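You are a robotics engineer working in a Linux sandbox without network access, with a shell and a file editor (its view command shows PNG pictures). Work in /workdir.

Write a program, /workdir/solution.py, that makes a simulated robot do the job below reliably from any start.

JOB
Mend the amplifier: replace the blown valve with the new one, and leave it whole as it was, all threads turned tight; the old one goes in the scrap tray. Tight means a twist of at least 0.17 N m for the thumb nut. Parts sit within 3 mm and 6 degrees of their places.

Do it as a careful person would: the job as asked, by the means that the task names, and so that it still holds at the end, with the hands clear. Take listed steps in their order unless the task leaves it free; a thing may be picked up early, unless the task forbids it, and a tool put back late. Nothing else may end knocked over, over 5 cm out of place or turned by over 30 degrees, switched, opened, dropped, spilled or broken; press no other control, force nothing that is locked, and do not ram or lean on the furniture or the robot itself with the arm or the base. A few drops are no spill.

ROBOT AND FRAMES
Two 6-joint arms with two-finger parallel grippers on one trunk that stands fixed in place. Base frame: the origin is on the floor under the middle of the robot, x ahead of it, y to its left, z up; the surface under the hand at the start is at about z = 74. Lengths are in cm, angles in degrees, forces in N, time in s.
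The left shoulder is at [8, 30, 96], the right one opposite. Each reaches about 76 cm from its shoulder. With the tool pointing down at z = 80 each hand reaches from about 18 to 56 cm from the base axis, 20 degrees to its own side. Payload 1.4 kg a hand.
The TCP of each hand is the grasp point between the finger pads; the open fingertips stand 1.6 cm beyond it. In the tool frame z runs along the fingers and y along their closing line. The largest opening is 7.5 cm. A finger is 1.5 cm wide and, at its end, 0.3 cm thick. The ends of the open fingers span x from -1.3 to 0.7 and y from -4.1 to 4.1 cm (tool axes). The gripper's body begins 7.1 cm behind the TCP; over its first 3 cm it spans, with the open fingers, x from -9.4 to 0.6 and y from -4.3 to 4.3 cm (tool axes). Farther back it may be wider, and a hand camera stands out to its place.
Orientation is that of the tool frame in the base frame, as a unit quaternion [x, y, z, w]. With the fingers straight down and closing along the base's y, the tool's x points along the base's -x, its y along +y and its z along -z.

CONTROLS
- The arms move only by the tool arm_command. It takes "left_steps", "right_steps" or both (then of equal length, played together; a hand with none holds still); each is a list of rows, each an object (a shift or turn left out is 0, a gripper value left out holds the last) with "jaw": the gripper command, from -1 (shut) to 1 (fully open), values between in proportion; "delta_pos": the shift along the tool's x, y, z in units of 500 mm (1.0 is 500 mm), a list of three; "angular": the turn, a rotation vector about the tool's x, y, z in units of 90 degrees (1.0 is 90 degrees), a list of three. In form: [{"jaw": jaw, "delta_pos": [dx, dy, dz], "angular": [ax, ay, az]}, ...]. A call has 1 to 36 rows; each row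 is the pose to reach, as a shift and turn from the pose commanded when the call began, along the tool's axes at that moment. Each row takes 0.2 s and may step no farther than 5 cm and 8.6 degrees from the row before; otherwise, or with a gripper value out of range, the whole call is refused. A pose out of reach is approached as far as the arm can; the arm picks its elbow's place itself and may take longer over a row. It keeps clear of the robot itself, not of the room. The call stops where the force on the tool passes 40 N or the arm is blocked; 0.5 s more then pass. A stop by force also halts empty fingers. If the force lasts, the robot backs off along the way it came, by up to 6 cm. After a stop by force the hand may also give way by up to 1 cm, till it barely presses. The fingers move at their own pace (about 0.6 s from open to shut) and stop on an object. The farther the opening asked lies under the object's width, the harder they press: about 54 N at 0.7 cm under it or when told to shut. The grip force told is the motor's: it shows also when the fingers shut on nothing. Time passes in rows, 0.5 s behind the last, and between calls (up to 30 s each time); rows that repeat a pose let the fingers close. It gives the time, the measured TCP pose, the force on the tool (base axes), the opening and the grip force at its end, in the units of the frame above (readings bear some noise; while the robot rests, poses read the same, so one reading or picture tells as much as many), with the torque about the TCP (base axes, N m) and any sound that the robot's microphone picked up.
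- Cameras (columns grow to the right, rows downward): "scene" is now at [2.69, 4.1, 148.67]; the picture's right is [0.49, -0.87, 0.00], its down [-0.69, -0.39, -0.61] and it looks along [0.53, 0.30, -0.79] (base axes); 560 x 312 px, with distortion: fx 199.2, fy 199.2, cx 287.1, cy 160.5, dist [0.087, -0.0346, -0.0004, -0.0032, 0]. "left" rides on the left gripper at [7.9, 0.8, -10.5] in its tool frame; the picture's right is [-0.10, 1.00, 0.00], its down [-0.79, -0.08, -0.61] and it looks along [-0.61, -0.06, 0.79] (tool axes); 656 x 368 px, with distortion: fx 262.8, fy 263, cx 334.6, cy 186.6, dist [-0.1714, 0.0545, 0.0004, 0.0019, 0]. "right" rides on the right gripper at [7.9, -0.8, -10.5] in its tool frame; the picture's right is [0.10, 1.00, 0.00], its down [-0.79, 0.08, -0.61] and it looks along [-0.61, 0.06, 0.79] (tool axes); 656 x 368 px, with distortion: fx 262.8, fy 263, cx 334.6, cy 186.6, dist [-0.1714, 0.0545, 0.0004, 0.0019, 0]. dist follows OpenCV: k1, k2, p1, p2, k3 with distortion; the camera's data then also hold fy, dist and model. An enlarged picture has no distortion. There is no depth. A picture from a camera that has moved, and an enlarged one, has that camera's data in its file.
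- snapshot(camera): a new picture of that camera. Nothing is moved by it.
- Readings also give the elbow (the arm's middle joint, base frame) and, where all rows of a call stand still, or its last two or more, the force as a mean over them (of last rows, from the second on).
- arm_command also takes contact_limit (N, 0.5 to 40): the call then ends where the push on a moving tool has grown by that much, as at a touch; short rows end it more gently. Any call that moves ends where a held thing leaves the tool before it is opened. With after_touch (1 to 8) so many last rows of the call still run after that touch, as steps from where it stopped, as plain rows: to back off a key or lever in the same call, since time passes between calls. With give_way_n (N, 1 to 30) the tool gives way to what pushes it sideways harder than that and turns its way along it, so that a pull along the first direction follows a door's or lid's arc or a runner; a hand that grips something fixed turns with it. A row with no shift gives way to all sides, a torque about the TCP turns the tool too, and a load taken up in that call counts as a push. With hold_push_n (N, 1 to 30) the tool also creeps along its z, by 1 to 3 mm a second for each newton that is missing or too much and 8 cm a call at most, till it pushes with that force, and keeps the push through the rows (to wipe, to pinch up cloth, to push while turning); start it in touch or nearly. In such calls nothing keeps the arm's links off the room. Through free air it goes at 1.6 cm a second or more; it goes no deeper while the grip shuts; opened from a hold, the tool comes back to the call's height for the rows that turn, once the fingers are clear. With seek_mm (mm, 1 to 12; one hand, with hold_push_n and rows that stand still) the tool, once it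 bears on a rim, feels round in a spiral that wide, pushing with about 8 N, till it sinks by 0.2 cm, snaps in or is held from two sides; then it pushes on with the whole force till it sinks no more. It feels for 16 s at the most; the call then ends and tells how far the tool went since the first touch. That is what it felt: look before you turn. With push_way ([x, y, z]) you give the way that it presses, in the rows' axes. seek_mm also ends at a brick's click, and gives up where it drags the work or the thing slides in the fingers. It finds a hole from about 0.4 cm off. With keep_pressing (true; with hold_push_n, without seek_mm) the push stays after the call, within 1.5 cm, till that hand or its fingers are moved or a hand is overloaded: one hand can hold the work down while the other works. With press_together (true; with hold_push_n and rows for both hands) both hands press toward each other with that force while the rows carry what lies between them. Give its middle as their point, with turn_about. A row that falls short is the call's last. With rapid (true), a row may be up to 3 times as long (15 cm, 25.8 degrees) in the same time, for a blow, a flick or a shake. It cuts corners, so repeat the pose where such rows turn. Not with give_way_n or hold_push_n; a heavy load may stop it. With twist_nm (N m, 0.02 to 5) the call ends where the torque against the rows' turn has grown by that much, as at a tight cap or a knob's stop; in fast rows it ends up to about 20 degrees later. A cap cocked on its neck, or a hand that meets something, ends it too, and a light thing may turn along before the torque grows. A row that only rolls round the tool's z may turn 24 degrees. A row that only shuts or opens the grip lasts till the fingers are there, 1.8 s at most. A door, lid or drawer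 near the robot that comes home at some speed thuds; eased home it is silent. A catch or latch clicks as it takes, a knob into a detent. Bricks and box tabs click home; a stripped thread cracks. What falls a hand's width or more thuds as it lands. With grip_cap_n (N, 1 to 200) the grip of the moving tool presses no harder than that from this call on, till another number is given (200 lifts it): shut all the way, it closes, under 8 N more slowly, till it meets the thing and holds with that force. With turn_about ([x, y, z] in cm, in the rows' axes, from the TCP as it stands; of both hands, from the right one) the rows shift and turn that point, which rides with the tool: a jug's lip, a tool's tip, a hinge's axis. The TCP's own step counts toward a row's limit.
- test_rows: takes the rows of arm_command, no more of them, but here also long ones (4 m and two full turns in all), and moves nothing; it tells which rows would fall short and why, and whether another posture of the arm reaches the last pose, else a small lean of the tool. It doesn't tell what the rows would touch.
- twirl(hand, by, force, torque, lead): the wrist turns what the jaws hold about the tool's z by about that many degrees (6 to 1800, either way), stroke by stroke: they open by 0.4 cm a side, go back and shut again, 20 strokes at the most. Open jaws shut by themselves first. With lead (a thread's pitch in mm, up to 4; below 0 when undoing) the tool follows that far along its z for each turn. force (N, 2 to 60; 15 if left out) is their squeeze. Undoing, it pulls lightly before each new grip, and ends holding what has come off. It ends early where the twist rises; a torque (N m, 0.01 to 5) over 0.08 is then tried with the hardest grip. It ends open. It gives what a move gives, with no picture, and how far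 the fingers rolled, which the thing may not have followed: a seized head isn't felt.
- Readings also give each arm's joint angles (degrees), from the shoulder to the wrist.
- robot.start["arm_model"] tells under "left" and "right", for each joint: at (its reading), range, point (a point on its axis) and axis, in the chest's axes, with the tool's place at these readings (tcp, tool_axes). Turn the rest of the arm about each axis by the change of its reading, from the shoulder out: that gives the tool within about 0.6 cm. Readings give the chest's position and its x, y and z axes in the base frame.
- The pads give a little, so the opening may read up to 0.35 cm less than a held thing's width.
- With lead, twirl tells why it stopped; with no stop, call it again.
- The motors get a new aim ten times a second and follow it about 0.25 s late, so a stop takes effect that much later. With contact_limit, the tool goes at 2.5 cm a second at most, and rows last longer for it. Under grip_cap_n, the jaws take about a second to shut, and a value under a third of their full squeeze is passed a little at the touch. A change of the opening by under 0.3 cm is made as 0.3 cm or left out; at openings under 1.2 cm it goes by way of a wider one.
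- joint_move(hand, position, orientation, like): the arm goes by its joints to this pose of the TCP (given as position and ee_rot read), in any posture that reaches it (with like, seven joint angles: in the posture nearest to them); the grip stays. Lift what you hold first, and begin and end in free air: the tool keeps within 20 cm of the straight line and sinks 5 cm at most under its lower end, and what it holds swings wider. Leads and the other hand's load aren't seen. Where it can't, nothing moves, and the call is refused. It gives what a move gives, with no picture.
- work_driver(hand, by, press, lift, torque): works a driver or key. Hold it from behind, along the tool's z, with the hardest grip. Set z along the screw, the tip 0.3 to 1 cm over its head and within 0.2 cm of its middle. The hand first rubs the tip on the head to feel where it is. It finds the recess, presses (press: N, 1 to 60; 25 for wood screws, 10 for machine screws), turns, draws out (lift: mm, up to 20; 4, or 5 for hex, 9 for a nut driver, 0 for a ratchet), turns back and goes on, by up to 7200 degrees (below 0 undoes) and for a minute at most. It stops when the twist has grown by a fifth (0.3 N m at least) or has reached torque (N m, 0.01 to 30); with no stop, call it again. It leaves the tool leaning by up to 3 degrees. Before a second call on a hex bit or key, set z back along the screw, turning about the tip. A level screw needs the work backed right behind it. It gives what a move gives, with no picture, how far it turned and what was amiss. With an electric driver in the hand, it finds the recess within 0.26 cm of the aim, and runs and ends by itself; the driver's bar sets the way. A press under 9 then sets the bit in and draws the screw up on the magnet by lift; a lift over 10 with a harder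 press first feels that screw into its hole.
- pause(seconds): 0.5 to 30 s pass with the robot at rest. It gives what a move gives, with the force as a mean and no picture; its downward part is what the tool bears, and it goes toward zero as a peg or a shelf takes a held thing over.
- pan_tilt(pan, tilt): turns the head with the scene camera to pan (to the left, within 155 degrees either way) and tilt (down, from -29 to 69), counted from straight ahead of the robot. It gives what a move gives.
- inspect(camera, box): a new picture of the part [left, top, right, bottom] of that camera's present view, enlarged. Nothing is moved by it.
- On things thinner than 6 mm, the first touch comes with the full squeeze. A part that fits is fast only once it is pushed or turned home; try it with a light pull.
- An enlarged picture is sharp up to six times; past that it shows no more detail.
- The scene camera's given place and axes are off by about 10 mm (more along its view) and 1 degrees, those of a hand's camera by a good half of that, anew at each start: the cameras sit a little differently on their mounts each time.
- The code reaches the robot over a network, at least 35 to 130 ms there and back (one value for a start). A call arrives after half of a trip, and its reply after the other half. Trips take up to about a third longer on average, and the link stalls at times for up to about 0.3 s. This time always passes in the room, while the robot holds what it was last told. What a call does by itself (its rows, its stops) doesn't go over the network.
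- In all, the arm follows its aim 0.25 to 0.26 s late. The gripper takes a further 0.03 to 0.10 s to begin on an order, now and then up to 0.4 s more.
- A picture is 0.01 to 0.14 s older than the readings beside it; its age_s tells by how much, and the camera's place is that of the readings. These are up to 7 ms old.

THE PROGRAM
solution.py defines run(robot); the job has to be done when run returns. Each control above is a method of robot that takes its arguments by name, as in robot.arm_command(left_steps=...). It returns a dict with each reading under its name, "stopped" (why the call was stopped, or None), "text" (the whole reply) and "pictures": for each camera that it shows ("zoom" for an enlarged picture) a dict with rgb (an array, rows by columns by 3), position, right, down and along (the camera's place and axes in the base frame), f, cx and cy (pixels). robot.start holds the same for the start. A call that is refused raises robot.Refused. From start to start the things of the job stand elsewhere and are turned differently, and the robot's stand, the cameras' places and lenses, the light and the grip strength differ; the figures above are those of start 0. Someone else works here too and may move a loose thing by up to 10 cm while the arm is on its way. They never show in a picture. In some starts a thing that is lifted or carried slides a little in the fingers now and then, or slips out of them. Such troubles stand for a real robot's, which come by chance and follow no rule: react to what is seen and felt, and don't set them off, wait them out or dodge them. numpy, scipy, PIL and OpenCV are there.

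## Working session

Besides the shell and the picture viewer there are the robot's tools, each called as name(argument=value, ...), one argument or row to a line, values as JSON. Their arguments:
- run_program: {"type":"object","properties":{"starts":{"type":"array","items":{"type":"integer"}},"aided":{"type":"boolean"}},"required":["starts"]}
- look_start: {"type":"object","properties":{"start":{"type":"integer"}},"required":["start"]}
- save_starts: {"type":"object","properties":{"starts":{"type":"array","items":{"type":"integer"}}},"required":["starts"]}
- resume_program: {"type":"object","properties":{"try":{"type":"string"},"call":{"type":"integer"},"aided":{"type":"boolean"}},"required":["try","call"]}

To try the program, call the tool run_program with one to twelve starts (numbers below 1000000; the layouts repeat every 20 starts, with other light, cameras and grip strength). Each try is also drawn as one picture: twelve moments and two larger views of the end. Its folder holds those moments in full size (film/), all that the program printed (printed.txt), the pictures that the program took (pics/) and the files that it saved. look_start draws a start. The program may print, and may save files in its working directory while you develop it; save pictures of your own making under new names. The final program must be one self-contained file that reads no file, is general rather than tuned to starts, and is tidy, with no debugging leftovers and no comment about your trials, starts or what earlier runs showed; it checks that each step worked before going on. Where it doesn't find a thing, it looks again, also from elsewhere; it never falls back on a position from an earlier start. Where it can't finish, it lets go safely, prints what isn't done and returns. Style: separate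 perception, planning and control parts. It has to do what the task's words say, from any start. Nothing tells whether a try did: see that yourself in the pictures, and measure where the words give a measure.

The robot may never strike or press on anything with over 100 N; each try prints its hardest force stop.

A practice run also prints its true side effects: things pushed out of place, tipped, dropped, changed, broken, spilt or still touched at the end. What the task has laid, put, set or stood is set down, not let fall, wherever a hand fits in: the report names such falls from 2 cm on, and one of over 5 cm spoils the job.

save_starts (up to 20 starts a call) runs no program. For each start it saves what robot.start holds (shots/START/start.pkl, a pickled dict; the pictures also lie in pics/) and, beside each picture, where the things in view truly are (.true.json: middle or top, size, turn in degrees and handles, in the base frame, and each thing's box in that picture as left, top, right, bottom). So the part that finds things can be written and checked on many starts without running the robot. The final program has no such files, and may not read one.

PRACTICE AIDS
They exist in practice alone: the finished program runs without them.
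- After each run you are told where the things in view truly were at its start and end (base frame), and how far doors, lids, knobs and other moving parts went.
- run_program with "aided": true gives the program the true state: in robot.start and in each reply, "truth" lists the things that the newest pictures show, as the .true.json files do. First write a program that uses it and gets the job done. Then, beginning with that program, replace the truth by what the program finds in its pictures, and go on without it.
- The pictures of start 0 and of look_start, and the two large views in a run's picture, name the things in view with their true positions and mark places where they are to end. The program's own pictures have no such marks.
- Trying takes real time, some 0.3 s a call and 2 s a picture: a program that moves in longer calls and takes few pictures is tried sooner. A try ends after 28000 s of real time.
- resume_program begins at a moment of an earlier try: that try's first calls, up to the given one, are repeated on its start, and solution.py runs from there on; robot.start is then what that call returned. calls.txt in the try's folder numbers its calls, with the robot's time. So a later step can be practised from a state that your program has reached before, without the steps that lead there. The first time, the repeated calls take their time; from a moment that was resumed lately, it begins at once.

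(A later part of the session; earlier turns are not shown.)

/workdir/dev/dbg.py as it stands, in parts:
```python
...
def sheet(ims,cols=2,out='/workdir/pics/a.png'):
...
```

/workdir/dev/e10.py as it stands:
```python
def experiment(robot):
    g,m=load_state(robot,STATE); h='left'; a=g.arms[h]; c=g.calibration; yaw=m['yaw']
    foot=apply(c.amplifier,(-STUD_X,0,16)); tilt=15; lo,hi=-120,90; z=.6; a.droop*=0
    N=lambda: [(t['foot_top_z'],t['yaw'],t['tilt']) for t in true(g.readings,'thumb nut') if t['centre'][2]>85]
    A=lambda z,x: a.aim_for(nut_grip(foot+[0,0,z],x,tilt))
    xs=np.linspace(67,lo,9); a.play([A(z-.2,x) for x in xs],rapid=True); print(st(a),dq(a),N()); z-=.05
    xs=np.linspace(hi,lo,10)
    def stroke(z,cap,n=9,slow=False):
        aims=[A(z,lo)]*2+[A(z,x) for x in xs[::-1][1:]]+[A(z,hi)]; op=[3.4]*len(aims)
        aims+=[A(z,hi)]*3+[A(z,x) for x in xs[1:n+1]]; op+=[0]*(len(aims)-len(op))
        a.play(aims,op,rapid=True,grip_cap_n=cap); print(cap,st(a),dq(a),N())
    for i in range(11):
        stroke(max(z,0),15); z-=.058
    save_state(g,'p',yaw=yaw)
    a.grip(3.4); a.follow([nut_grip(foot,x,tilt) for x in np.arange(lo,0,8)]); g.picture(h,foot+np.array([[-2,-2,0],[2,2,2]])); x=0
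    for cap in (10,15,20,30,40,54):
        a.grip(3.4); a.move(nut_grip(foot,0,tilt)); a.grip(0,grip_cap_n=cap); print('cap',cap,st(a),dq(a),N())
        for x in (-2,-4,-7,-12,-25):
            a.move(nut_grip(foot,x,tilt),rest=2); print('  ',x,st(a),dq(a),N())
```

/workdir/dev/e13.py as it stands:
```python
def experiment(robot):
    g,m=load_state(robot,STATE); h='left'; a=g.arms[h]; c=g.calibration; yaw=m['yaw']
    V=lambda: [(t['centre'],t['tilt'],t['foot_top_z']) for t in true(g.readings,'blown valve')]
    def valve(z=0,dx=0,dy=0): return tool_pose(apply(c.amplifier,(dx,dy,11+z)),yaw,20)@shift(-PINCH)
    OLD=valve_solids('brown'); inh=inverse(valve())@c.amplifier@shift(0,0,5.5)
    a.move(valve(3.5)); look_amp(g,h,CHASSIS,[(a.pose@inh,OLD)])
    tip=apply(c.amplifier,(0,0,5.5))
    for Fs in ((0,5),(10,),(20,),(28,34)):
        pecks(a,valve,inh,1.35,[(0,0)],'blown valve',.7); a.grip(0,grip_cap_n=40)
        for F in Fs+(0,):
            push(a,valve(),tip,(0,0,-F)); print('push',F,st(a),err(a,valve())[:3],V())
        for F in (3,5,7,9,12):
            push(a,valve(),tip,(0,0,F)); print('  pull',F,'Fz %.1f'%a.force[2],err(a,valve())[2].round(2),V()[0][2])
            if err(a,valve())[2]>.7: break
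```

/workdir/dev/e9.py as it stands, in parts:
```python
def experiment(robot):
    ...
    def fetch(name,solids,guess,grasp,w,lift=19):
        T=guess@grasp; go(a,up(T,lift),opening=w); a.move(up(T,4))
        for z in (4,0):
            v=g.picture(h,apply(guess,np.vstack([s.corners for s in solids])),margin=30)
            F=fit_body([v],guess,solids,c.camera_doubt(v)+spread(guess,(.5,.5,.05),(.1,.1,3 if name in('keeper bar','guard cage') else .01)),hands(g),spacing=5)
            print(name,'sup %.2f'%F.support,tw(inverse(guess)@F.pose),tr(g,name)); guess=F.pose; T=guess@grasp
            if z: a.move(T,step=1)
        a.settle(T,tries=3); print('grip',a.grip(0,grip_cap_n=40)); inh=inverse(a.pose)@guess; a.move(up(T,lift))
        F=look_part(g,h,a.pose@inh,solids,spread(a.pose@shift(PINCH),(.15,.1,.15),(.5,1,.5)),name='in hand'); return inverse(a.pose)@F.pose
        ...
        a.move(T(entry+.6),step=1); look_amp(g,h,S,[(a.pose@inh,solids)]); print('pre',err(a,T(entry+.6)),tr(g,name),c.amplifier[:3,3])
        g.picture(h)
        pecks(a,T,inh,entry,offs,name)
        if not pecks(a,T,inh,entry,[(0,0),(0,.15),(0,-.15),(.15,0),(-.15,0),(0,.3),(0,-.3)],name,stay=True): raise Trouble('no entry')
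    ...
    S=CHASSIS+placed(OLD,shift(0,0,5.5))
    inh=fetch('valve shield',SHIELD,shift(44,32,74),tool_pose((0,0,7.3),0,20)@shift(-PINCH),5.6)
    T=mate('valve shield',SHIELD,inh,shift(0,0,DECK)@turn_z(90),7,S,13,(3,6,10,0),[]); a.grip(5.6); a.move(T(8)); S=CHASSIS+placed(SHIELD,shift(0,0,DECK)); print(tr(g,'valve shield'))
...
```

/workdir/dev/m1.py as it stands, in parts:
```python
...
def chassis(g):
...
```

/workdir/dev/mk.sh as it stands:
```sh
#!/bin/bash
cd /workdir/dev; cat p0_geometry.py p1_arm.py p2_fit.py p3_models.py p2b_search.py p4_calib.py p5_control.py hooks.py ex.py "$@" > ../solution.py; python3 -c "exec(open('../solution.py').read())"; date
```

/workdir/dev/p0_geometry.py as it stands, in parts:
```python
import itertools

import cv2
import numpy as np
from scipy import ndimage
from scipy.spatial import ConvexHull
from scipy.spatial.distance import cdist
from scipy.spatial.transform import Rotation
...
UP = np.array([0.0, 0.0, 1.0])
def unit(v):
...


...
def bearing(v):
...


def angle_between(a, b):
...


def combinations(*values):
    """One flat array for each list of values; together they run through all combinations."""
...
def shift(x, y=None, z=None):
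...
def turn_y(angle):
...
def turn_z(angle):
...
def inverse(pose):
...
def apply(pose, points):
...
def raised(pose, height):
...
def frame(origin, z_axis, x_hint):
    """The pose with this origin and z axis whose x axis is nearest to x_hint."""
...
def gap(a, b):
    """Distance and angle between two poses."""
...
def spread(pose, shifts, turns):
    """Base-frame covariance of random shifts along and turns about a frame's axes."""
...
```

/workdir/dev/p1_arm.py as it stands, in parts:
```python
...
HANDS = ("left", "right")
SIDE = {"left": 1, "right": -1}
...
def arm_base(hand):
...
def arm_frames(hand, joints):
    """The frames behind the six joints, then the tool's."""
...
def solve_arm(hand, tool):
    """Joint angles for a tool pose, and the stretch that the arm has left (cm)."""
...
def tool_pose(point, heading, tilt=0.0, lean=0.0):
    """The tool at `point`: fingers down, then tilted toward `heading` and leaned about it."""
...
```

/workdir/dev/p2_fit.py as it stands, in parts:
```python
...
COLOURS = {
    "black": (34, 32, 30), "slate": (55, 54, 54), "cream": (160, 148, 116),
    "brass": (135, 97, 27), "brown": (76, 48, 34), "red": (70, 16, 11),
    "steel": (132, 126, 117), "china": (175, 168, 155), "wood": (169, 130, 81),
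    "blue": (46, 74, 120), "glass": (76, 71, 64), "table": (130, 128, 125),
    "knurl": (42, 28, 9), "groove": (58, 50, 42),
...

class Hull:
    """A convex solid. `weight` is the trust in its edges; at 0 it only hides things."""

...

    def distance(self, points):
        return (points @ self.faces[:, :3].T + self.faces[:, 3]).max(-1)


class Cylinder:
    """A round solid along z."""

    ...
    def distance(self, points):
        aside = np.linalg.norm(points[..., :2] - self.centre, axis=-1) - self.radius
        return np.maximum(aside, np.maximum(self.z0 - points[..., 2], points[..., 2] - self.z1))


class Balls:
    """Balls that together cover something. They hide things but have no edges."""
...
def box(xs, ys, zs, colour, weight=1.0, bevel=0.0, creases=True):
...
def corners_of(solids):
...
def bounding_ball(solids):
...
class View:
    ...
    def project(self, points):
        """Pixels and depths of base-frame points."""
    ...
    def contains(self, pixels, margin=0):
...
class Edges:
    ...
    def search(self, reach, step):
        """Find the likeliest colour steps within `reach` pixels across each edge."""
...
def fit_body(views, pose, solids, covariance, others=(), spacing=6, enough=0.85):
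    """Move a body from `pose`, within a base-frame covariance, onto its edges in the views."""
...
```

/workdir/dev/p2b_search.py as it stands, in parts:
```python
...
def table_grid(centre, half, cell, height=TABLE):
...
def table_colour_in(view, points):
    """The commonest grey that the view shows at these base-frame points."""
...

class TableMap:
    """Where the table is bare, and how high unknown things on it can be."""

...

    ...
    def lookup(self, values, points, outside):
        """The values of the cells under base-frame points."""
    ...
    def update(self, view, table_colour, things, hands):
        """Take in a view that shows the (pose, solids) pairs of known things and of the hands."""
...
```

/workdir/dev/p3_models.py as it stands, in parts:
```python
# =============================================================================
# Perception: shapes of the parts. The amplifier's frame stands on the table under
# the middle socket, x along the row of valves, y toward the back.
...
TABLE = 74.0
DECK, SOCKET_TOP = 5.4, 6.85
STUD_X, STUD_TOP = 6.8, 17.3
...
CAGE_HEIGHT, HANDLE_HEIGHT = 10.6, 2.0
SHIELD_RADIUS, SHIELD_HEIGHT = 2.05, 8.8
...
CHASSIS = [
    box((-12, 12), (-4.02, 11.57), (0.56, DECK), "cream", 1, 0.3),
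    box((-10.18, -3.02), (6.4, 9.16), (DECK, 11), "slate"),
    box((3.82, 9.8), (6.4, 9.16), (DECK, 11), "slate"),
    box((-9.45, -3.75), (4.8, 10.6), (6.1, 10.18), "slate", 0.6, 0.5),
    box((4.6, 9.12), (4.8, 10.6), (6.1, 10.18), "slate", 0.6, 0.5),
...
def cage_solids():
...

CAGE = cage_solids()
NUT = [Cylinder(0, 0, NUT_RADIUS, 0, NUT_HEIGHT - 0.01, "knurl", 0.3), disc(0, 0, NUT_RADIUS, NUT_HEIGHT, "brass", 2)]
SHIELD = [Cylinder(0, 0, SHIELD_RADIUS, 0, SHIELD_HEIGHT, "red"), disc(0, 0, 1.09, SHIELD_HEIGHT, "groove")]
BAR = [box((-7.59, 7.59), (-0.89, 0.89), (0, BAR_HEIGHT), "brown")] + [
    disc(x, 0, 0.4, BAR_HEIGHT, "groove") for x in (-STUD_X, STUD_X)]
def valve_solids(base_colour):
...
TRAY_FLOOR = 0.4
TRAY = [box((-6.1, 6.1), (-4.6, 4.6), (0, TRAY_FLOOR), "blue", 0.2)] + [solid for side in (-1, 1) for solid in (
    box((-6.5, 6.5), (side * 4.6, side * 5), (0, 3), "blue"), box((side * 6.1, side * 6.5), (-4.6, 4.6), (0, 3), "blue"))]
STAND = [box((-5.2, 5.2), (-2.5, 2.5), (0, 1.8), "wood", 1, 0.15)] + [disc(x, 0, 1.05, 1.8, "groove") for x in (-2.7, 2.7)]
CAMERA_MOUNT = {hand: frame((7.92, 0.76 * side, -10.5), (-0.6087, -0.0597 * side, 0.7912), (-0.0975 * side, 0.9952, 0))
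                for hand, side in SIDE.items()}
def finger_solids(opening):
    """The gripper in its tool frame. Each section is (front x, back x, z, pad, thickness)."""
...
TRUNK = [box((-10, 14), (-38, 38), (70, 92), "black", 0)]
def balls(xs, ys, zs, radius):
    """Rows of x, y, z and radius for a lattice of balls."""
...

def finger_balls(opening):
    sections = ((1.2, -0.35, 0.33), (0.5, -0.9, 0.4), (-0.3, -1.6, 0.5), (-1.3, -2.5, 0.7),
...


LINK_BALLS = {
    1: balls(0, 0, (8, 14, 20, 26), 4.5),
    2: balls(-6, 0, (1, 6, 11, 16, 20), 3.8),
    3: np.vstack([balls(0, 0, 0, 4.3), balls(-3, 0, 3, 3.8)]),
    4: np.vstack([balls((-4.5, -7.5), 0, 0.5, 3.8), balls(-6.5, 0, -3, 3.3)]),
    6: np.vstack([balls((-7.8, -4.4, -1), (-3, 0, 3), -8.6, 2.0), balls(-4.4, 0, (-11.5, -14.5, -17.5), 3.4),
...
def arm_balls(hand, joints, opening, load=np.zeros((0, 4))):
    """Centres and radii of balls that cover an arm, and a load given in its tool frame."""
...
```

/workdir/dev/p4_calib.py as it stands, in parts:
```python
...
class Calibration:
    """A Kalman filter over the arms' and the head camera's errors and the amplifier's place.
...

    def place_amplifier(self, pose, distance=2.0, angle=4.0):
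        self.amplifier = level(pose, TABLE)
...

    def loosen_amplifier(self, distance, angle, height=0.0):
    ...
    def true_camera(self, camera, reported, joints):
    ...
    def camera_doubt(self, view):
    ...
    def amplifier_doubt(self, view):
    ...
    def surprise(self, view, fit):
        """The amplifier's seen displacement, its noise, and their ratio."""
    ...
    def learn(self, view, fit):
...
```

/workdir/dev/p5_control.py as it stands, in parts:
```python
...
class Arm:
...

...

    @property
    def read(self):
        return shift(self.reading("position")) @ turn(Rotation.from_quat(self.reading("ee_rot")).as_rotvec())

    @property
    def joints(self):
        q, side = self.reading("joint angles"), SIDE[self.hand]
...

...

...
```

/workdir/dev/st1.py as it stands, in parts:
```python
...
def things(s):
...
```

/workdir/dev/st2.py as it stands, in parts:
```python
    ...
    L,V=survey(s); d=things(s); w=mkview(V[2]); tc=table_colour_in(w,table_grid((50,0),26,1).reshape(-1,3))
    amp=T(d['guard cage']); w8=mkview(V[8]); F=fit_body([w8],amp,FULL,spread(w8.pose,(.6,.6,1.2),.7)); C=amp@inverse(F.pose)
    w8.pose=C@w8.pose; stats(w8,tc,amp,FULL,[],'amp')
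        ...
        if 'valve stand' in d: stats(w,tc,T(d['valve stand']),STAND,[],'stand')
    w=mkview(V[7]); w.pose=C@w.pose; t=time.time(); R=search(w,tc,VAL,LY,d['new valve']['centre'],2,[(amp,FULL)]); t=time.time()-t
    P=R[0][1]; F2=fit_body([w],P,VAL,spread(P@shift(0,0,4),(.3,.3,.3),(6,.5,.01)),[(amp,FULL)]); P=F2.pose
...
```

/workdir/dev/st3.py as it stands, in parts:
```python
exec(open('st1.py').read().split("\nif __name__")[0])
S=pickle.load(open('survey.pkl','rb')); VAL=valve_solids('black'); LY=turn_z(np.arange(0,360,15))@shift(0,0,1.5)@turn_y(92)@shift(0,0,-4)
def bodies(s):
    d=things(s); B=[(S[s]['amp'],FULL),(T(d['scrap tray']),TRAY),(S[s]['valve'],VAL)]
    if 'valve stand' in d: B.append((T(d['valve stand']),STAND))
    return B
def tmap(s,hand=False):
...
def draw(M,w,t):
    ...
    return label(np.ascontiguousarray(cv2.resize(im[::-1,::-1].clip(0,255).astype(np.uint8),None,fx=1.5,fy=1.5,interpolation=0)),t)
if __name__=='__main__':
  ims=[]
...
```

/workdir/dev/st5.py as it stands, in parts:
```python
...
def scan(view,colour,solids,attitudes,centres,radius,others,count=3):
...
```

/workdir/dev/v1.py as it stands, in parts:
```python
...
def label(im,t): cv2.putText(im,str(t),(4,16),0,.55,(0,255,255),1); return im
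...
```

```bash
cd /workdir/dev; python3 - <<'E'
import re
s=open('p2_fit.py').read()
s=s.replace('''    def distance(self, points):
        return (points @ self.faces[:, :3].T + self.faces[:, 3]).max(-1)
''','''    def distance(self, points):
        return distance_from_faces(points @ self.faces[:, :3].T + self.faces[:, 3])

    def shifted(self, offset):
        return Hull(self.corners + offset, self.colour, self.weight, self.bevel, self.creases)
''')
s=s.replace('''        return np.maximum(aside, np.maximum(self.z0 - points[..., 2], points[..., 2] - self.z1))
''','''        return distance_from_faces(np.stack([aside, self.z0 - points[..., 2], points[..., 2] - self.z1], -1))

    def shifted(self, offset):
        return Cylinder(*(self.centre + offset[:2]), self.radius, self.z0 + offset[2], self.z1 + offset[2],
                        self.colour, self.weight)
''')
s=s.replace('''class Hull:
''','''def distance_from_faces(heights):
    """Signed distance from a solid, given the heights over its square-set faces."""
    return np.linalg.norm(np.maximum(heights, 0), axis=-1) + np.minimum(heights.max(-1), 0)


class Hull:
''')
open('p2_fit.py','w').write(s)
s=open('p3_models.py').read()
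s=s.replace('''CAGE = cage_solids()
''','''CAGE = cage_solids()
CAGE_BULK = [box((-8.5, 8.5), (-2.8, 2.8), (0, CAGE_HEIGHT), "slate"), CAGE[1]]
''')
s=s.replace('''def finger_balls(opening):''','''def cover(solids):
    """A lattice of balls that fills the box around some solids."""
    corners = corners_of(solids)
    low, high = corners.min(0), corners.max(0)
    radius = min(2.1, (high - low).min() / 2)
    counts = np.ceil((high - low - 2 * radius) / (1.5 * radius) - 0.01).astype(int) + 1
    return balls(*map(np.linspace, low + radius, high - radius, counts), 1.2 * radius)


def finger_balls(opening):''')
s=s.replace("1: balls(0, 0, (8, 14, 20, 26), 4.5)","1: balls(0, 0, (14, 20, 26), 4.5)")
open('p3_models.py','w').write(s)
s=open('p2b_search.py').read()
s=s.replace('''class TableMap:''','''def scan(view, table_colour, solids, attitudes, others, count):
    """Like `search`, over all of the work area that the view shows."""
    pitch = 0.4 * (view.pose[2, 3] - TABLE)
    centres = table_grid((47, 0), 70, pitch).reshape(-1, 3) + [pitch / 2, pitch / 2, 0]
    pixels, depth = view.project(centres)
    centres = centres[view.contains(pixels, -30) & (depth > 2) & (np.abs(centres[:, :2] - (50, 0)) < (45, 68)).all(1)]
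    rough = [hit for centre in centres
             for hit in search(view, table_colour, solids, attitudes, centre, 0.55 * pitch, others, 2)]
    found = []
    for _, guess in sorted(rough, key=lambda hit: -hit[0])[:2 * count]:
        score, pose = search(view, table_colour, solids, attitudes, guess[:3, 3], 4, others, 1)[0]
        if all((np.array(gap(pose, other)) > (2.5, 40)).any() for _, other in found):
            found.append((score, pose))
    return sorted(found, key=lambda hit: -hit[0])[:count]


class TableMap:''')
open('p2b_search.py','w').write(s)
s=open('p4_calib.py').read()
s=s.replace('''    def place_amplifier(self''','''    @property
    def pose(self):
        """The frame that the amplifier's parts ride with."""
        return self.amplifier

    def place_amplifier(self''')
open('p4_calib.py','w').write(s)
E
cat > p6_world.py <<'E'


# =============================================================================
# Perception: the things of the job and where they are
# =============================================================================

PINCH = np.array([-0.1, 0.0, 0.9])


def standing(period):
    """The ways to stand for a thing that looks the same after turning by `period`."""
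    return turn_z(np.arange(0, period, 15.0))


def lying(middle, height, tilt):
    """The ways to lie for a round thing, with its middle over the origin."""
    return standing(360) @ shift(0, 0, height) @ turn_y(tilt) @ shift(0, 0, -middle)


class Thing:
    """A thing of the job. It stands at `offset` from its carrier, or else in the base frame.

    `seat` is its place on the amplifier. `bias` is the error of its fit when it is in a hand.
    """

    def __init__(self, name, solids, attitudes, seat=None, bulk=None):
        self.name, self.solids, self.attitudes, self.seat = name, solids, attitudes, seat
        self.bulk, self.balls = bulk or solids, cover(solids)
        self.known, self.carrier, self.offset, self.bias = False, None, None, np.eye(4)

    @property
    def pose(self):
        return self.offset if self.carrier is None else self.carrier.pose @ self.offset

    def middle(self, pose=None):
        return apply(self.pose if pose is None else pose, bounding_ball(self.solids)[0])

    def put(self, pose, carrier=None):
        self.known, self.carrier = True, carrier
        self.offset = pose if carrier is None else inverse(carrier.pose) @ pose

    def lose(self):
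        self.put(self.pose)
        self.known = False


class World:
    """What is believed about the table, and how pictures correct it."""

    def __init__(self, calibration, arms):
        self.calibration, self.arms, self.table = calibration, arms, TableMap()
        valve_seat, valve_attitudes = shift(0, 0, DECK + 0.1), lying(4, 1.5, 92)
        self.chassis = Thing("amplifier", CHASSIS, standing(360))
        self.nuts = [Thing("thumb nut", NUT, standing(1), shift(x, 0, DECK + CAGE_HEIGHT)) for x in (-STUD_X, STUD_X)]
        self.cage = Thing("guard cage", CAGE, standing(180), shift(0, 0, DECK), CAGE_BULK)
        self.bar = Thing("keeper bar", BAR, standing(180), shift(0, 0, DECK + SHIELD_HEIGHT))
        self.shield = Thing("valve shield", SHIELD, standing(1), shift(0, 0, DECK))
        self.old_valve = Thing("blown valve", valve_solids("brown"), valve_attitudes, valve_seat)
        self.new_valve = Thing("new valve", valve_solids("black"), valve_attitudes, valve_seat)
        self.tray = Thing("scrap tray", TRAY, standing(180))
        self.stand = Thing("valve stand", STAND, standing(180))
        self.covers = [*self.nuts, self.cage, self.bar, self.shield]
        self.things = [self.chassis, *self.covers, self.old_valve, self.new_valve, self.tray, self.stand]
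        self.chassis.carrier, self.chassis.offset = calibration, np.eye(4)
        for part in (*self.covers, self.old_valve):
            part.carrier, part.offset = self.chassis, part.seat

    def load(self, arm):
        return next((thing for thing in self.things if thing.carrier is arm), None)

    def fitted(self, part):
        return part.carrier is self.chassis

    def present(self):
        return [thing for thing in self.things if (self.chassis if self.fitted(thing) else thing).known]

    def shape(self, thing):
        """A thing's solids with those of the parts fitted to it."""
        return thing.solids + [solid.shifted(part.offset[:3, 3])
                               for part in self.things if part.carrier is thing for solid in part.solids]

    def arm_body(self, arm):
        return np.eye(4), [Balls(*arm_balls(arm.hand, arm.true_joints, arm.opening))]

    def own_bodies(self, view):
        """The robot as a view shows it."""
        return [(np.eye(4), TRUNK)] + [(arm.pose, finger_solids(arm.opening)) if hand == view.camera
                                       else self.arm_body(arm) for hand, arm in self.arms.items()]

    def surroundings(self, view, thing):
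        return self.own_bodies(view) + [(other.pose, other.solids) for other in self.present()
                                        if other is not thing and other.carrier is not thing]

    def table_colour(self, view):
        points = self.table.points[self.table.bare] if self.table.bare.any() else table_grid((50, 0), 26, 1)
        colour = table_colour_in(view, points.reshape(-1, 3)[:30000])
        return np.array(COLOURS["table"], float) if colour is None else colour

    def map_table(self, view):
        colour, self.table = self.table_colour(view), TableMap()
        resting = [(thing.pose, thing.solids) for thing in self.present()]
        self.table.update(view, colour, resting, self.own_bodies(view))

    def measure_mount(self, view):
        """Find where a hand's camera sits from how it sees the fingers. Returns the fit."""
        view.pose = CAMERA_MOUNT[view.camera]
        fingers = finger_solids(self.arms[view.camera].opening)
        return fit_body([view], np.eye(4), fingers, spread(view.pose, (0.4, 0.4, 0.7), 0.4), spacing=4)

    def observe_amplifier(self, view):
        """Learn from a picture of the amplifier. Returns the fit if it is good enough."""
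        calibration = self.calibration
        calibration.loosen_amplifier(0.02, 0.05)
        doubt = 2 * calibration.amplifier_doubt(view) + spread(view.pose, 0.1, 0.3)
        fit = fit_body([view], calibration.amplifier, self.shape(self.chassis), doubt,
                       self.surroundings(view, self.chassis))
        if fit.support < 0.6 or fit.amount < 40 or calibration.surprise(view, fit)[2] > 7:
            return None
        calibration.learn(view, fit)
        view.pose = calibration.true_camera(view.camera, view.reported, view.joints)
        return fit

    def fit_resting(self, view, thing, guess, distance, angle):
        """Fit a thing that may have slid and turned on the table by about so much."""
        freedom = spread(shift(thing.middle(guess)), (distance, distance, 0.05), (0.3, 0.3, angle))
        return fit_body([view], guess, self.shape(thing), self.calibration.camera_doubt(view) + freedom,
                        self.surroundings(view, thing), spacing=5)

    def fit_held(self, view, thing, distance, angle):
        """Fit a thing that may have slid and swung between the fingers by about so much."""
        pinch = thing.carrier.pose @ shift(PINCH)
        freedom = spread(pinch, (distance, 0.04, distance), (0.4, angle, 0.4))
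        return fit_body([view], thing.pose @ thing.bias, thing.solids, freedom, self.surroundings(view, thing), spacing=5)

    def guesses(self, view, thing):
        """Where in a view a lost thing may be, the likeliest first."""
        found = scan(view, self.table_colour(view), self.shape(thing), thing.attitudes,
                     self.surroundings(view, thing), 4)
        if thing is not self.chassis and thing.offset is not None:
            found.sort(key=lambda hit: 0.003 * np.linalg.norm(thing.middle(hit[1]) - thing.middle()) - hit[0])
        return [pose for score, pose in found if score > 0.12]

    def recognise(self, view, thing, near, radius):
        """The fit of a thing that a view shows within `radius` of a point, if it does."""
        score, guess = search(view, self.table_colour(view), self.shape(thing), thing.attitudes, near, radius,
                              self.surroundings(view, thing), 1)[0]
        fit = self.fit_resting(view, thing, guess, 0.8, 8) if score > 0.17 else None
        return fit if fit and fit.support > 0.6 else None
E
cat > p7_plan.py <<'E'


# =============================================================================
# Planning: grasps
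# =============================================================================

def pinch_at(height, heading, tilt):
    """Tool poses that pinch a thing's z axis at a height."""
    return tool_pose(np.multiply.outer(height, UP), heading, tilt) @ shift(-PINCH)


def fingertips_at(height, heading, tilt):
    """Tool poses that pinch a thing's z axis with the fingertips reaching down to a height."""
    tools = pinch_at(0.0, heading, tilt)
    tips = apply(tools, [(0.72, 0, 1.37), (-0.48, 0, 1.55)])
    return raised(tools, height - tips[..., 2].min(-1))


def valve_grasps():
    rings = ((5.5, np.arange(15, 106, 15)), (4.1, np.arange(45, 106, 15)), (2.1, np.arange(30, 166, 15)))
    return np.concatenate([pinch_at(height, 0, np.r_[tilts, -tilts]) for height, tilts in rings])


@dataclass
class Handling:
    """How a part is gripped and put on the amplifier."""

    grasps: np.ndarray  # tool poses in the part's frame
    width: float        # between the fingers
    force: float        # of the grip
    lift: float         # rise that frees it from the amplifier
    catches: tuple      # heights over its seat at which it may catch on the way down
    capture: float      # how far off it may be and still go on
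    spins: bool = False  # its turn about its own axis does not matter
    snaps: bool = False  # it needs a firm push

    @property
    def opening(self):
        return self.width + 1.35


VALVE_HANDLING = Handling(valve_grasps(), 3.0, 25, 7.5, (1.35,), 0.25, spins=True, snaps=True)
HANDLING = {
    "thumb nut": Handling(fingertips_at(0.25, 0, np.arange(10, 36, 5)), 2.4, 30, 4.0, (1.3,), 0.12, spins=True),
    "guard cage": Handling(pinch_at(11.9, *combinations((-90, 90), np.arange(-30, 41, 10))),
                           4.8, 200, 13.5, (9.6, 1.6), 0.2),
    "keeper bar": Handling(fingertips_at(0.18, *combinations((0, 180), np.arange(-20, 36, 5))),
                           1.75, 35, 5.0, (3.1, 1.8), 0.13),
    "valve shield": Handling(pinch_at(7.3, *combinations(np.arange(0, 360, 15), (10, 20, 30))),
                             4.05, 30, 13.0, (2.9, 1.45), 0.25, snaps=True),
    "blown valve": VALVE_HANDLING,
    "new valve": VALVE_HANDLING,
}
HOVER = 4.5


@dataclass
class Place:
    """The poses that a thing may have somewhere, and the rise that takes it clear of there."""

    poses: np.ndarray
    lift: float = HOVER
    costs: np.ndarray = 0.0
    steepest: float = 180.0


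@dataclass
class Hold:
    """A hand with one of a thing's grasps."""

    hand: str
    grasp: int


@dataclass
class Transfer:
    """The holds that take a thing from one pose to another, and what that costs."""

    holds: list
    start: np.ndarray
    end: np.ndarray
    cost: float


def other_hand(hand):
    return HANDS[1 - HANDS.index(hand)]


def strain(margin):
    """The cost of working near the joints' limits."""
    return np.where(margin > 3, 0.012 * np.maximum(25 - margin, 0) ** 2, np.inf)


def crowding(room):
    """The cost of working near other things."""
    return np.where(room > 0.2, 8 * np.maximum(1.2 - room, 0) ** 2, np.inf)


def hand_balls(opening):
    return np.vstack([finger_balls(opening), LINK_BALLS[6]])


# =============================================================================
# Planning: room and routes
# =============================================================================

class Space:
    """What one arm has to keep clear of."""

    def __init__(self, world, hand, without=(), extra=()):
        self.hand, self.table, self.calibration = hand, world.table, world.calibration
        self.bodies = [(np.eye(4), TRUNK), *extra] + [
            (thing.pose, thing.bulk) for thing in world.present()
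            if thing not in without and thing.carrier is not world.arms[hand]]

    def distance(self, points):
        """How far points are from things other than the table."""
        flat = points.reshape(-1, 3)
        distance = self.table.distance(flat) + 0.3
        for pose, solids in self.bodies:
            local, corners = apply(inverse(pose), flat), corners_of(solids)
            near = np.flatnonzero(((local > corners.min(0) - 11) & (local < corners.max(0) + 11)).all(1))
            for solid in solids if len(near) else ():
                distance[near] = np.minimum(distance[near], solid.distance(local[near]))
        return distance.reshape(points.shape[:-1])

    def room_at(self, joints, opening, load=np.zeros((0, 4))):
        """The arm's least clearance in each posture. Fingertips may come nearer than the rest."""
        centres, radii = arm_balls(self.hand, joints, opening, load)
        distance = np.minimum(self.distance(centres), centres[..., 2] - TABLE)
        return (distance - radii + 0.35 * (radii < 0.45)).min(-1)

    def room(self, tools, opening, load=np.zeros((0, 4))):
        return self.room_at(solve_arm(self.hand, tools)[0], opening, load)

    def margin(self, tools, lift):
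        return np.min([self.calibration.margin(self.hand, raised(tools, rise)) for rise in (0, lift)], axis=0)

    def vias(self, ends):
        """Poses to go by: above and behind both ends, and high in front of the shoulder."""
        base = arm_base(self.hand)
        outward = (ends[:, :3, 3] - base) * [1, 1, 0]
        near = [shift(rise * UP - pull * unit(outward)) @ ends
                for pull, rise in zip(*combinations((0, 7, 15), (0, 5, 11, 19))) if pull or rise]
        bearings, reach, rise, tilt = combinations(np.linspace(*bearing(outward), 3), (30, 42), (8, 18), (25, 60))
        high = shift(base) @ turn_z(bearings) @ tool_pose(np.column_stack([reach, 0 * reach, rise]), 0, tilt)
        vias = np.concatenate([*near, ends @ shift(0, 0, -7), high])
        return vias[self.calibration.margin(self.hand, vias) > 2]

    def route(self, start, goal, opening, load, wanted):
        """Tool poses from start to goal, closer together where there is less room, or None."""
        ends = np.array([start, goal])
        joints = solve_arm(self.hand, np.concatenate([ends, self.vias(ends)]))[0]
        weighted = joints * (0.7, 0.7, 0.6, 0.4, 0.3, 0.2)
        end_room, legs = self.room_at(joints[:2], opening, load), {}

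        def leg(a, b):
            count = int(np.linalg.norm(weighted[a] - weighted[b])) + 2
            postures = np.linspace(joints[a], joints[b], count)
            tools, room = arm_frames(self.hand, postures)[-1], self.room_at(postures, opening, load)
            needed = (end_room - 0.25 + 0.12 * cdist(tools[:, :3, 3], ends[:, :3, 3])).min(1)
            return (tools, room) if (room >= np.minimum(wanted, needed)).all() else None

        lengths = cdist(weighted, weighted) + 4
        for _ in range(400):
            previous = dijkstra(lengths, indices=0, return_predecessors=True)[1]
            if previous[1] < 0:
                break
            nodes = [1]
            while nodes[0]:
                nodes.insert(0, previous[nodes[0]])
            for pair in zip(nodes, nodes[1:]):
                legs[pair] = legs.get(pair) or leg(*pair)
                if legs[pair] is None:
                    lengths[pair] = lengths[pair[::-1]] = np.inf
                    break
            else:
                return [tool for pair in zip(nodes, nodes[1:]) for tool in paced(*legs[pair])]
        return None


def paced(tools, room):
    """Every so many of a path's poses, so that each makes one row."""
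    chosen, last = [], tools[0]
    for tool, following, space in zip(tools[1:], tools[2:], room[1:]):
        distance, angle = gap(last, following)
        if distance > np.clip(space, 1.5, 4.6) or angle > 7.8:
            chosen.append(tool)
            last = tool
    return chosen + [tools[-1]]


# =============================================================================
# Planning: passing a valve from hand to hand
# =============================================================================

class HandOvers:
    """Which grasps of a valve can follow each other, and where."""

    SPINS, BACK, COST = np.arange(0, 360, 30), 6.0, 14.0

    def __init__(self, calibration, handling):
        self.calibration, self.handling = calibration, handling
        x, y, z, heading, slope = combinations((33, 41), (-12, 0, 12), (100, 109), self.SPINS, np.arange(15, 180, 30))
        middles = shift(x, y, z) @ turn_z(heading) @ turn_y(slope) @ shift(0, 0, -4)
        self.poses = middles[:, None] @ turn_z(self.SPINS)
        grasps = handling.grasps
        self.strain = {hand: np.array([self.strain_of(hand, self.poses @ grasp) for grasp in grasps]) for hand in HANDS}
        self.crowding = np.full((len(grasps), len(grasps), len(self.SPINS)), np.inf)
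        heights = apply(grasps, PINCH)[:, 2]
        for a, b in np.argwhere(heights[:, None] > heights + 1.9):
            self.crowding[a, b] = crowding(self.room_between(grasps[a], turn_z(self.SPINS) @ grasps[b]) - 0.25)
            self.crowding[b, a] = np.roll(self.crowding[a, b, ::-1], 1)

    def strain_of(self, hand, tools):
        margins = [self.calibration.margin(hand, tools @ shift(0, 0, -back)) for back in (0, self.BACK)]
        return strain(np.minimum(*margins) - 3)

    def room_between(self, first, seconds):
        """The least gap between two hands at the valve, also while either backs away."""
        rows = hand_balls(self.handling.opening - 0.5)
        rooms = []
        for back_a, back_b in ((0, 0), (2.5, 0), (0, 2.5)):
            a = apply(first @ shift(0, 0, -back_a), rows[:, :3])
            b = apply(seconds @ shift(0, 0, -back_b), rows[:, :3])
            gaps = cdist(b.reshape(-1, 3), a).reshape(len(b), len(a), len(a)) - rows[:, 3] - rows[:, 3:]
            rooms.append(gaps.min((1, 2)))
        return np.min(rooms, axis=0)

    def table(self):
        """The cost of passing between each grasp of the left hand and each of the right."""
        costs = np.full(self.crowding.shape, np.inf)
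        for a, b, k in np.argwhere(np.isfinite(self.crowding)):
            both = self.strain["left"][a] + np.roll(self.strain["right"][b], -k, axis=1)
            costs[a, b, k] = np.partition(both.ravel(), 8)[8] + self.crowding[a, b, k] + self.COST
        return costs.min(2)

    def choices(self, giver, taker, in_hand):
        """The giver's poses and the taker's turns about the valve, the best first."""
        costs = self.strain_of(giver.hand, self.poses @ inverse(in_hand))[..., None] + np.stack(
            [np.roll(self.strain[taker.hand][taker.grasp], -k, axis=1) + self.crowding[giver.grasp, taker.grasp, k]
             for k in range(len(self.SPINS))], -1)
        costs += 0.1 * (self.poses[..., 2, 3, None] - 100)
        for index in np.argsort(costs, axis=None)[:min(300, np.isfinite(costs).sum())]:
            middle, spin, k = np.unravel_index(index, costs.shape)
            yield self.poses[middle, spin], turn_z(self.SPINS[k])


# =============================================================================
# Planning: the moves of the job
# =============================================================================

class Planner:
    def __init__(self, world):
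        self.world, self.calibration = world, world.calibration
        self.spots = {}

    @cached_property
    def hand_overs(self):
        return HandOvers(self.calibration, VALVE_HANDLING)

    @cached_property
    def passing(self):
        """Cheapest costs and predecessors between all holds of a valve, the left hand's first."""
        table = self.hand_overs.table()
        none = np.full(table.shape, np.inf)
        return dijkstra(np.block([[none, table], [table.T, none]]), return_predecessors=True)

    @staticmethod
    def rest_pose(hand):
        return shift(arm_base(hand)) @ turn_z(55 * SIDE[hand]) @ tool_pose((30, 0, 6), 0, 20)

    def route(self, arm, goal, opening, wanted):
        if self.calibration.margin(arm.hand, goal) < 0.5:
            return None
        space = Space(self.world, arm.hand, extra=[self.world.arm_body(self.world.arms[other_hand(arm.hand)])])
        thing = self.world.load(arm)
        load = np.zeros((0, 4)) if thing is None else np.c_[apply(thing.offset, thing.balls[:, :3]), thing.balls[:, 3]]
        for share in (1, 0.5):
            path = space.route(arm.pose, goal, opening, load, share * wanted)
            if path:
                return path
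        return None

    def viewpoints(self, hand, target, distances, room, count):
        """Tool poses, as unlike each other as may be, whose camera looks down at a point."""
        heading, tilt, distance = combinations(np.arange(0, 360, 15), np.arange(-10, 46, 7), distances)
        attitudes = tool_pose((0, 0, 0), heading, tilt)
        cameras = attitudes @ CAMERA_MOUNT[hand]
        tools = shift(target - cameras[:, :3, 3] - distance[:, None] * cameras[:, :3, 2]) @ attitudes
        costs = strain(self.calibration.margin(hand, tools) - 4) + 0.25 * distance + 6 * cameras[:, 2, 2]
        usable = np.isfinite(costs)
        usable[usable] = Space(self.world, hand).room(tools[usable], 7.5) > room
        tools, costs, chosen = tools[usable], costs[usable], []
        joints, novelty = solve_arm(hand, tools)[0], np.full(len(tools), 90.0)
        for _ in range(min(count, len(tools))):
            chosen.append(np.argmin(costs - 0.08 * novelty))
            novelty = np.minimum(novelty, np.linalg.norm(joints - joints[chosen[-1]], axis=1))
        return tools[chosen]

    def seat(self, part, steepest=40.0):
        handling = HANDLING[part.name]
        spins = turn_z(np.arange(0, 360, 10) if handling.spins else np.zeros(1))
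        return Place(self.world.chassis.pose @ part.seat @ spins, handling.lift, steepest=steepest)

    def whereabouts(self, thing):
        """The place from which a thing that is in no hand is taken."""
        if self.world.fitted(thing):
            return self.seat(thing)
        return Place(thing.pose @ turn_z(np.arange(0, 360, 5) if HANDLING[thing.name].spins else np.zeros(1)))

    def in_tray(self):
        """A valve on the tray's floor, lying or with one end raised a little."""
        x, heading, slope, spin = combinations((-1.5, 0, 1.5), np.arange(0, 360, 20), (62, 76, 90, 104),
                                               np.arange(0, 360, 20))
        poses = shift(x, 0, 0) @ turn_z(heading) @ turn_y(slope) @ shift(0, 0, -4) @ turn_z(spin)
        corners = apply(poses, corners_of(self.world.old_valve.solids))
        room = ((6.1, 4.6) - np.abs(corners[..., :2])).min((1, 2))
        poses = self.world.tray.pose @ raised(poses, TRAY_FLOOR - corners[..., 2].min(1))
        costs = crowding(room - 0.5) + np.abs(slope - 90) / 6
        return Place(poses[np.isfinite(costs)], costs=costs[np.isfinite(costs)])

    def options(self, space, thing, grasps, place):
        """For each grasp, the cost and the index of the pose that suits it best at a place."""
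        tools, opening = place.poses @ grasps[:, None], HANDLING[thing.name].opening
        tilt, slant = angle_between(tools[..., :3, 2], -UP), np.abs(tools[..., 2, 1])
        costs = place.costs + 12 * slant ** 2 + np.abs(tilt - 12) / (8 if place.steepest < 180 else 30)
        bulky = LINK_BALLS[6][:, :3]
        possible = (tilt < place.steepest) & (
            (tools[..., 2, :3] @ bulky.T + tools[..., 2, 3:] - LINK_BALLS[6][:, 3]).min(-1) > TABLE + 0.2)
        costs[possible] += strain(space.margin(tools[possible], place.lift))
        costs[~possible] = np.inf
        order = np.argsort(costs + np.random.default_rng(0).exponential(1.0, costs.shape), axis=1)
        checked = np.zeros(costs.shape, bool)
        np.put_along_axis(checked, order[:, :max(40, 400 // len(grasps))], True, axis=1)
        checked &= np.isfinite(costs)
        if checked.any():
            rooms = [space.room(raised(tools[checked], rise), opening) for rise in (0, 1.5, place.lift)]
            costs[checked] += crowding(np.min(rooms, axis=0))
        costs[~checked] = np.inf
        return costs.min(1), costs.argmin(1)

    def transfer(self, thing, source, goal, without=()):
        """The best way from a place, or from the `Hold` that the thing is in, to a place."""
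        grasps, held = HANDLING[thing.name].grasps.copy(), isinstance(source, Hold)
        holds = [Hold(hand, grasp) for hand in HANDS for grasp in range(len(grasps))]
        spaces = [Space(self.world, hand, (thing, *without)) for hand in HANDS]
        if held:
            grasps[source.grasp] = inverse(thing.offset)
            first = np.where([hold == source for hold in holds], 0, np.inf)
        else:
            first, starts = np.hstack([self.options(space, thing, grasps, source) for space in spaces])
        last, ends = np.hstack([self.options(space, thing, grasps, goal) for space in spaces])
        between, previous = np.where(np.eye(len(holds)), 0, np.inf), None
        if HANDLING[thing.name] is VALVE_HANDLING and (first + last).min() > first.min() + last.min() + HandOvers.COST:
            between, previous = self.passing
        totals = first[:, None] + between + last
        a, b = np.unravel_index(totals.argmin(), totals.shape)
        if not np.isfinite(totals[a, b]):
            return None
        chain = [b]
        while chain[0] != a:
            chain.insert(0, previous[a, chain[0]])
        start = thing.pose if held else source.poses[int(starts[a])]
        return Transfer([holds[i] for i in chain], start, goal.poses[int(ends[b])], totals[a, b])

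    def hand_over(self, thing, giver, taker):
        """The valve's pose for the giver, and the same turned for the taker's grasp."""
        grasp, opening = VALVE_HANDLING.grasps[taker.grasp], VALVE_HANDLING.opening
        giver_space, taker_space = (Space(self.world, hold.hand, [thing]) for hold in (giver, taker))
        for pose, spin in self.hand_overs.choices(giver, taker, thing.offset):
            giving, taking = (tool @ shift(0, 0, np.array([0, -HandOvers.BACK]))
                              for tool in (pose @ inverse(thing.offset), pose @ spin @ grasp))
            if min(giver_space.room(giving, opening).min(), taker_space.room(taking, opening).min()) < 3:
                continue
            (a, radii), (b, _) = (arm_balls(hold.hand, solve_arm(hold.hand, tools[0])[0], opening - 0.5)
                                  for hold, tools in ((giver, giving), (taker, taking)))
            if (cdist(a, b) - radii - radii[:, None] - 1.5 * (np.maximum(radii, radii[:, None]) > 3.5)).min() > 0.2:
                return pose, spin
        return None

    def strokes(self, nut, hold=None):
        """The hold and the widest sweep of turns (low, high) in which a nut can be worked."""
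        handling, spins, best = HANDLING[nut.name], np.arange(0, 720, 5), None
        poses = self.world.chassis.pose @ nut.seat @ turn_z(spins[:72])
        for option in [hold] if hold else [Hold(hand, i) for hand in HANDS for i in range(len(handling.grasps))]:
            space, tools = Space(self.world, option.hand, [nut]), poses @ handling.grasps[option.grasp]
            usable = space.margin(tools, 1.0) > 4
            usable[usable] = space.room(tools[usable], handling.opening) > 0.2
            runs, count = ndimage.label(np.tile(usable, 2))
            for sweep in (spins[runs == label] for label in range(1, count + 1)):
                tools = self.world.chassis.pose @ nut.seat @ turn_z(sweep.mean()) @ handling.grasps[option.grasp]
                worth = min(np.ptp(sweep), 220) - 2 * angle_between(tools[:3, 2], -UP)
                if np.ptp(sweep) >= 50 and space.margin(tools, HOVER) > 3 and (best is None or worth > best[0]):
                    best = worth, option, sweep[0], sweep[-1]
        return best and best[1:]

    def busy_space(self):
        """Balls where the hands will be when they fetch the new valve and drop off the old one."""
        world, found = self.world, []
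        for valve, goal, end in ((world.old_valve, self.in_tray(), -1), (world.new_valve, None, 0)):
            if valve.carrier is None and valve is world.new_valve or world.fitted(valve) and valve is world.old_valve:
                plan = self.transfer(valve, self.whereabouts(valve), goal or self.seat(valve, 76),
                                     [*world.covers, world.old_valve])
                if plan:
                    hold = plan.holds[end]
                    tool = (plan.end if end else plan.start) @ VALVE_HANDLING.grasps[hold.grasp]
                    found.append(Balls(*arm_balls(hold.hand, solve_arm(hold.hand, tool)[0], 7.5)))
        return [(np.eye(4), [body]) for body in found]

    def allot_spots(self):
        """Choose a spot on the bare table for each cover that is not lying there yet."""
        world, table = self.world, self.world.table
        free = ndimage.distance_transform_edt(table.bare, table.CELL)
        points = table.points[::3, ::3][(free > 2)[::3, ::3]]
        points = points[np.linalg.norm(points - world.chassis.pose[:3, 3], axis=1) < 42]
        busy, taken = self.busy_space(), []
        for part in (world.cage, world.shield, world.bar, *world.nuts):
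            if part.carrier is None:
                continue
            handling, outer = HANDLING[part.name], world.covers[:world.covers.index(part) + 1]
            spaces = [Space(world, hand, outer) for hand in HANDS]
            costs = np.array([self.options(space, part, handling.grasps, self.seat(part))[0] for space in spaces])
            side, grasp = np.unravel_index(costs.argmin(), costs.shape)
            poses = (shift(points)[:, None] @ turn_z(np.arange(0, 360, 15))).reshape(-1, 4, 4)
            tools = poses @ handling.grasps[grasp]
            costs = strain(spaces[side].margin(tools, HOVER) - 3) + np.abs(solve_arm(HANDS[side], tools)[0][:, 5]) / 90
            poses, costs = poses[np.isfinite(costs)], costs[np.isfinite(costs)]
            centres, radius = apply(poses, part.balls[:, :3]), part.balls[0, 3]
            crowded = Space(world, HANDS[side], [part], busy + taken)
            room = np.minimum(table.lookup(free, centres, 0), crowded.distance(centres)).min(1) - radius
            costs = costs + 0.12 * np.linalg.norm(poses[:, :3, 3] - world.chassis.pose[:3, 3], axis=1)
            costs = costs + 0.6 * np.maximum(4.5 - room, 0) ** 2
            place = Place(poses[room > 1], costs=costs[room > 1])
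            if len(place.poses):
                space = Space(world, HANDS[side], [part], taken)
                cost, index = self.options(space, part, handling.grasps[[grasp]], place)
                if np.isfinite(cost[0]):
                    self.spots[part] = place.poses[index[0]]
                    taken.append((self.spots[part], part.bulk))

    def spot(self, part):
        spins = turn_z(np.arange(0, 360, 15) if HANDLING[part.name].spins else np.zeros(1))
        return Place(self.spots[part] @ spins) if part in self.spots else None
E
python3 - <<'E'
s=open('/workdir/dev/p0_geometry.py').read()
s=s.replace('''import itertools
''','''import itertools
from dataclasses import dataclass
from functools import cached_property
''').replace('''from scipy.spatial import ConvexHull
''','''from scipy.sparse.csgraph import dijkstra
from scipy.spatial import ConvexHull
''')
open('/workdir/dev/p0_geometry.py','w').write(s)
E
cat > pl1.py <<'E'
exec(open('st3.py').read().split("\nif __name__")[0])
for f in ('p4_calib','p6_world','p7_plan'): exec(open(f+'.py').read())
class FakeArm:
    def __init__(s,h): s.hand=h; s.pose=Planner.rest_pose(h); s.opening=7.5
    true_joints=property(lambda s: solve_arm(s.hand,s.pose)[0])
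def make(s):
    c=Calibration(); W=World(c,{h:FakeArm(h) for h in HANDS}); B=bodies(s); W.table,w=tmap(s)
    c.place_amplifier(B[0][0]); W.chassis.known=True; W.tray.put(B[1][0]); P=B[2][0]
    W.new_valve.put(shift(*apply(P,(0,0,4))[:2],75.5)@turn_z(bearing(P[:3,2]))@turn_y(92)@shift(0,0,-4))
    if len(B)>3: W.stand.put(B[3][0])
    return W,Planner(W),w
def vg(h):
    G=VALVE_HANDLING.grasps[h.grasp]; return '%s(%.1f,%d)'%(h.hand[0],apply(G,PINCH)[2],round(np.degrees(np.arctan2(G[0,2],-G[2,2]))))
def show(p): return 'NONE' if p is None else '>'.join(map(vg,p.holds))+' %.1f'%p.cost
if __name__=='__main__':
  keep=None; ims=[]
  for s in range(21,41):
    W,P,w=make(s); t=time.time()
    if keep: P.__dict__.update(keep)
    else: P.passing; keep=dict(hand_overs=P.hand_overs,passing=P.passing); print('tables %.1f'%(time.time()-t))
    t=time.time(); o=P.transfer(W.old_valve,P.whereabouts(W.old_valve),P.in_tray(),W.covers); n=P.transfer(W.new_valve,P.whereabouts(W.new_valve),P.seat(W.new_valve,76),W.covers+[W.old_valve]); t1=time.time()
    st=[P.strokes(x) for x in W.nuts]; t2=time.time(); P.allot_spots()
    print(s,'old',show(o),'| new',show(n),'|',[x and (x[0].hand[0],10+5*x[0].grasp,int(x[2]-x[1])) for x in st],len(P.spots),'%.1f %.1f %.1f'%(t1-t,t2-t1,time.time()-t2))
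    im=draw(W.table,w,s)
    for part,pose in P.spots.items():
        q=apply(pose,corners_of(part.bulk)); q=np.c_[(80-q[:,1])*3,(105-q[:,0])*3].astype(np.int32); cv2.fillConvexPoly(im,cv2.convexHull(q),{'guard cage':(0,0,0),'valve shield':(255,0,255),'keeper bar':(255,255,255),'thumb nut':(0,255,255)}[part.name])
    ims.append(im[60:290,60:420].copy()); label(ims[-1],s)
  sheet(ims,4)
E
OMP_NUM_THREADS=1 python3 pl1.py
```

```text
tables 1.9
21 old l(5.5,-15) 15.0 | new NONE | [('l', 10, 230), ('l', 10, 225)] 5 1.3 0.2 3.3
22 old l(5.5,30) 11.0 | new r(4.1,75) 29.7 | [('l', 10, 230), ('l', 10, 225)] 5 1.1 0.1 4.0
23 old r(5.5,30) 7.8 | new r(2.1,120)>l(5.5,15) 19.7 | [('l', 10, 225), ('l', 10, 225)] 5 1.5 0.2 4.1
24 old r(5.5,-15) 9.9 | new r(2.1,-75)>l(5.5,30) 21.7 | [('r', 35, 135), ('r', 10, 225)] 5 1.5 0.1 3.4
25 old l(5.5,15)>r(2.1,-75) 18.9 | new NONE | [('l', 10, 225), ('l', 10, 225)] 5 1.3 0.2 3.7
26 old l(5.5,30) 9.1 | new r(2.1,105)>l(5.5,15) 14.5 | [('l', 10, 225), ('l', 10, 225)] 5 1.8 0.2 3.7
27 old l(5.5,15)>r(2.1,105) 15.2 | new r(2.1,-60)>l(5.5,45) 25.9 | [('l', 10, 225), ('l', 30, 145)] 5 1.1 0.1 3.9
28 old l(5.5,30) 10.0 | new l(5.5,-60)>r(2.1,-90)>l(5.5,15) 30.2 | [('l', 10, 225), ('l', 10, 225)] 4 1.1 0.1 3.0
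29 old l(5.5,-15) 17.9 | new l(5.5,-45) 21.3 | [('l', 10, 225), ('l', 20, 150)] 5 1.7 0.1 4.3
30 old r(5.5,-30) 7.4 | new r(5.5,-45) 11.0 | [('r', 10, 195), ('r', 10, 225)] 5 0.8 0.1 2.6
31 old l(5.5,-15) 16.7 | new l(4.1,105)>r(2.1,165)>l(5.5,15) 43.6 | [('l', 10, 225), ('l', 15, 160)] 5 1.7 0.2 4.7
32 old l(5.5,15)>r(2.1,150) 22.3 | new r(5.5,75) 20.5 | [('l', 10, 225), ('l', 10, 180)] 5 0.9 0.1 3.0
33 old l(5.5,30) 9.6 | new r(2.1,-75)>l(5.5,15) 15.2 | [('l', 10, 225), ('l', 10, 230)] 5 1.5 0.1 4.0
34 old r(5.5,30) 8.2 | new r(5.5,-45) 18.8 | [('l', 10, 225), ('l', 10, 185)] 5 1.8 0.1 2.9
35 old r(5.5,30) 7.8 | new r(2.1,-60) 19.8 | [('r', 20, 135), ('r', 10, 225)] 5 0.8 0.1 2.8
36 old l(5.5,30) 14.0 | new r(2.1,135)>l(5.5,15) 15.7 | [('l', 10, 225), ('l', 10, 225)] 4 1.0 0.1 2.8
37 old l(5.5,-30) 10.0 | new r(2.1,105)>l(5.5,15) 14.5 | [('l', 10, 225), ('l', 15, 165)] 5 1.1 0.1 3.8
38 old l(5.5,-15) 12.5 | new r(2.1,135)>l(5.5,15) 28.4 | [('l', 10, 225), ('l', 15, 155)] 5 1.3 0.1 3.0
39 old r(5.5,30) 11.3 | new r(5.5,-45)>l(2.1,150)>r(5.5,30) 32.6 | [('l', 10, 230), ('l', 10, 180)] 5 1.4 0.1 3.2
40 old l(5.5,15)>r(2.1,105) 14.5 | new NONE | [('l', 10, 225), ('l', 10, 215)] 5 1.7 0.1 3.6
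```

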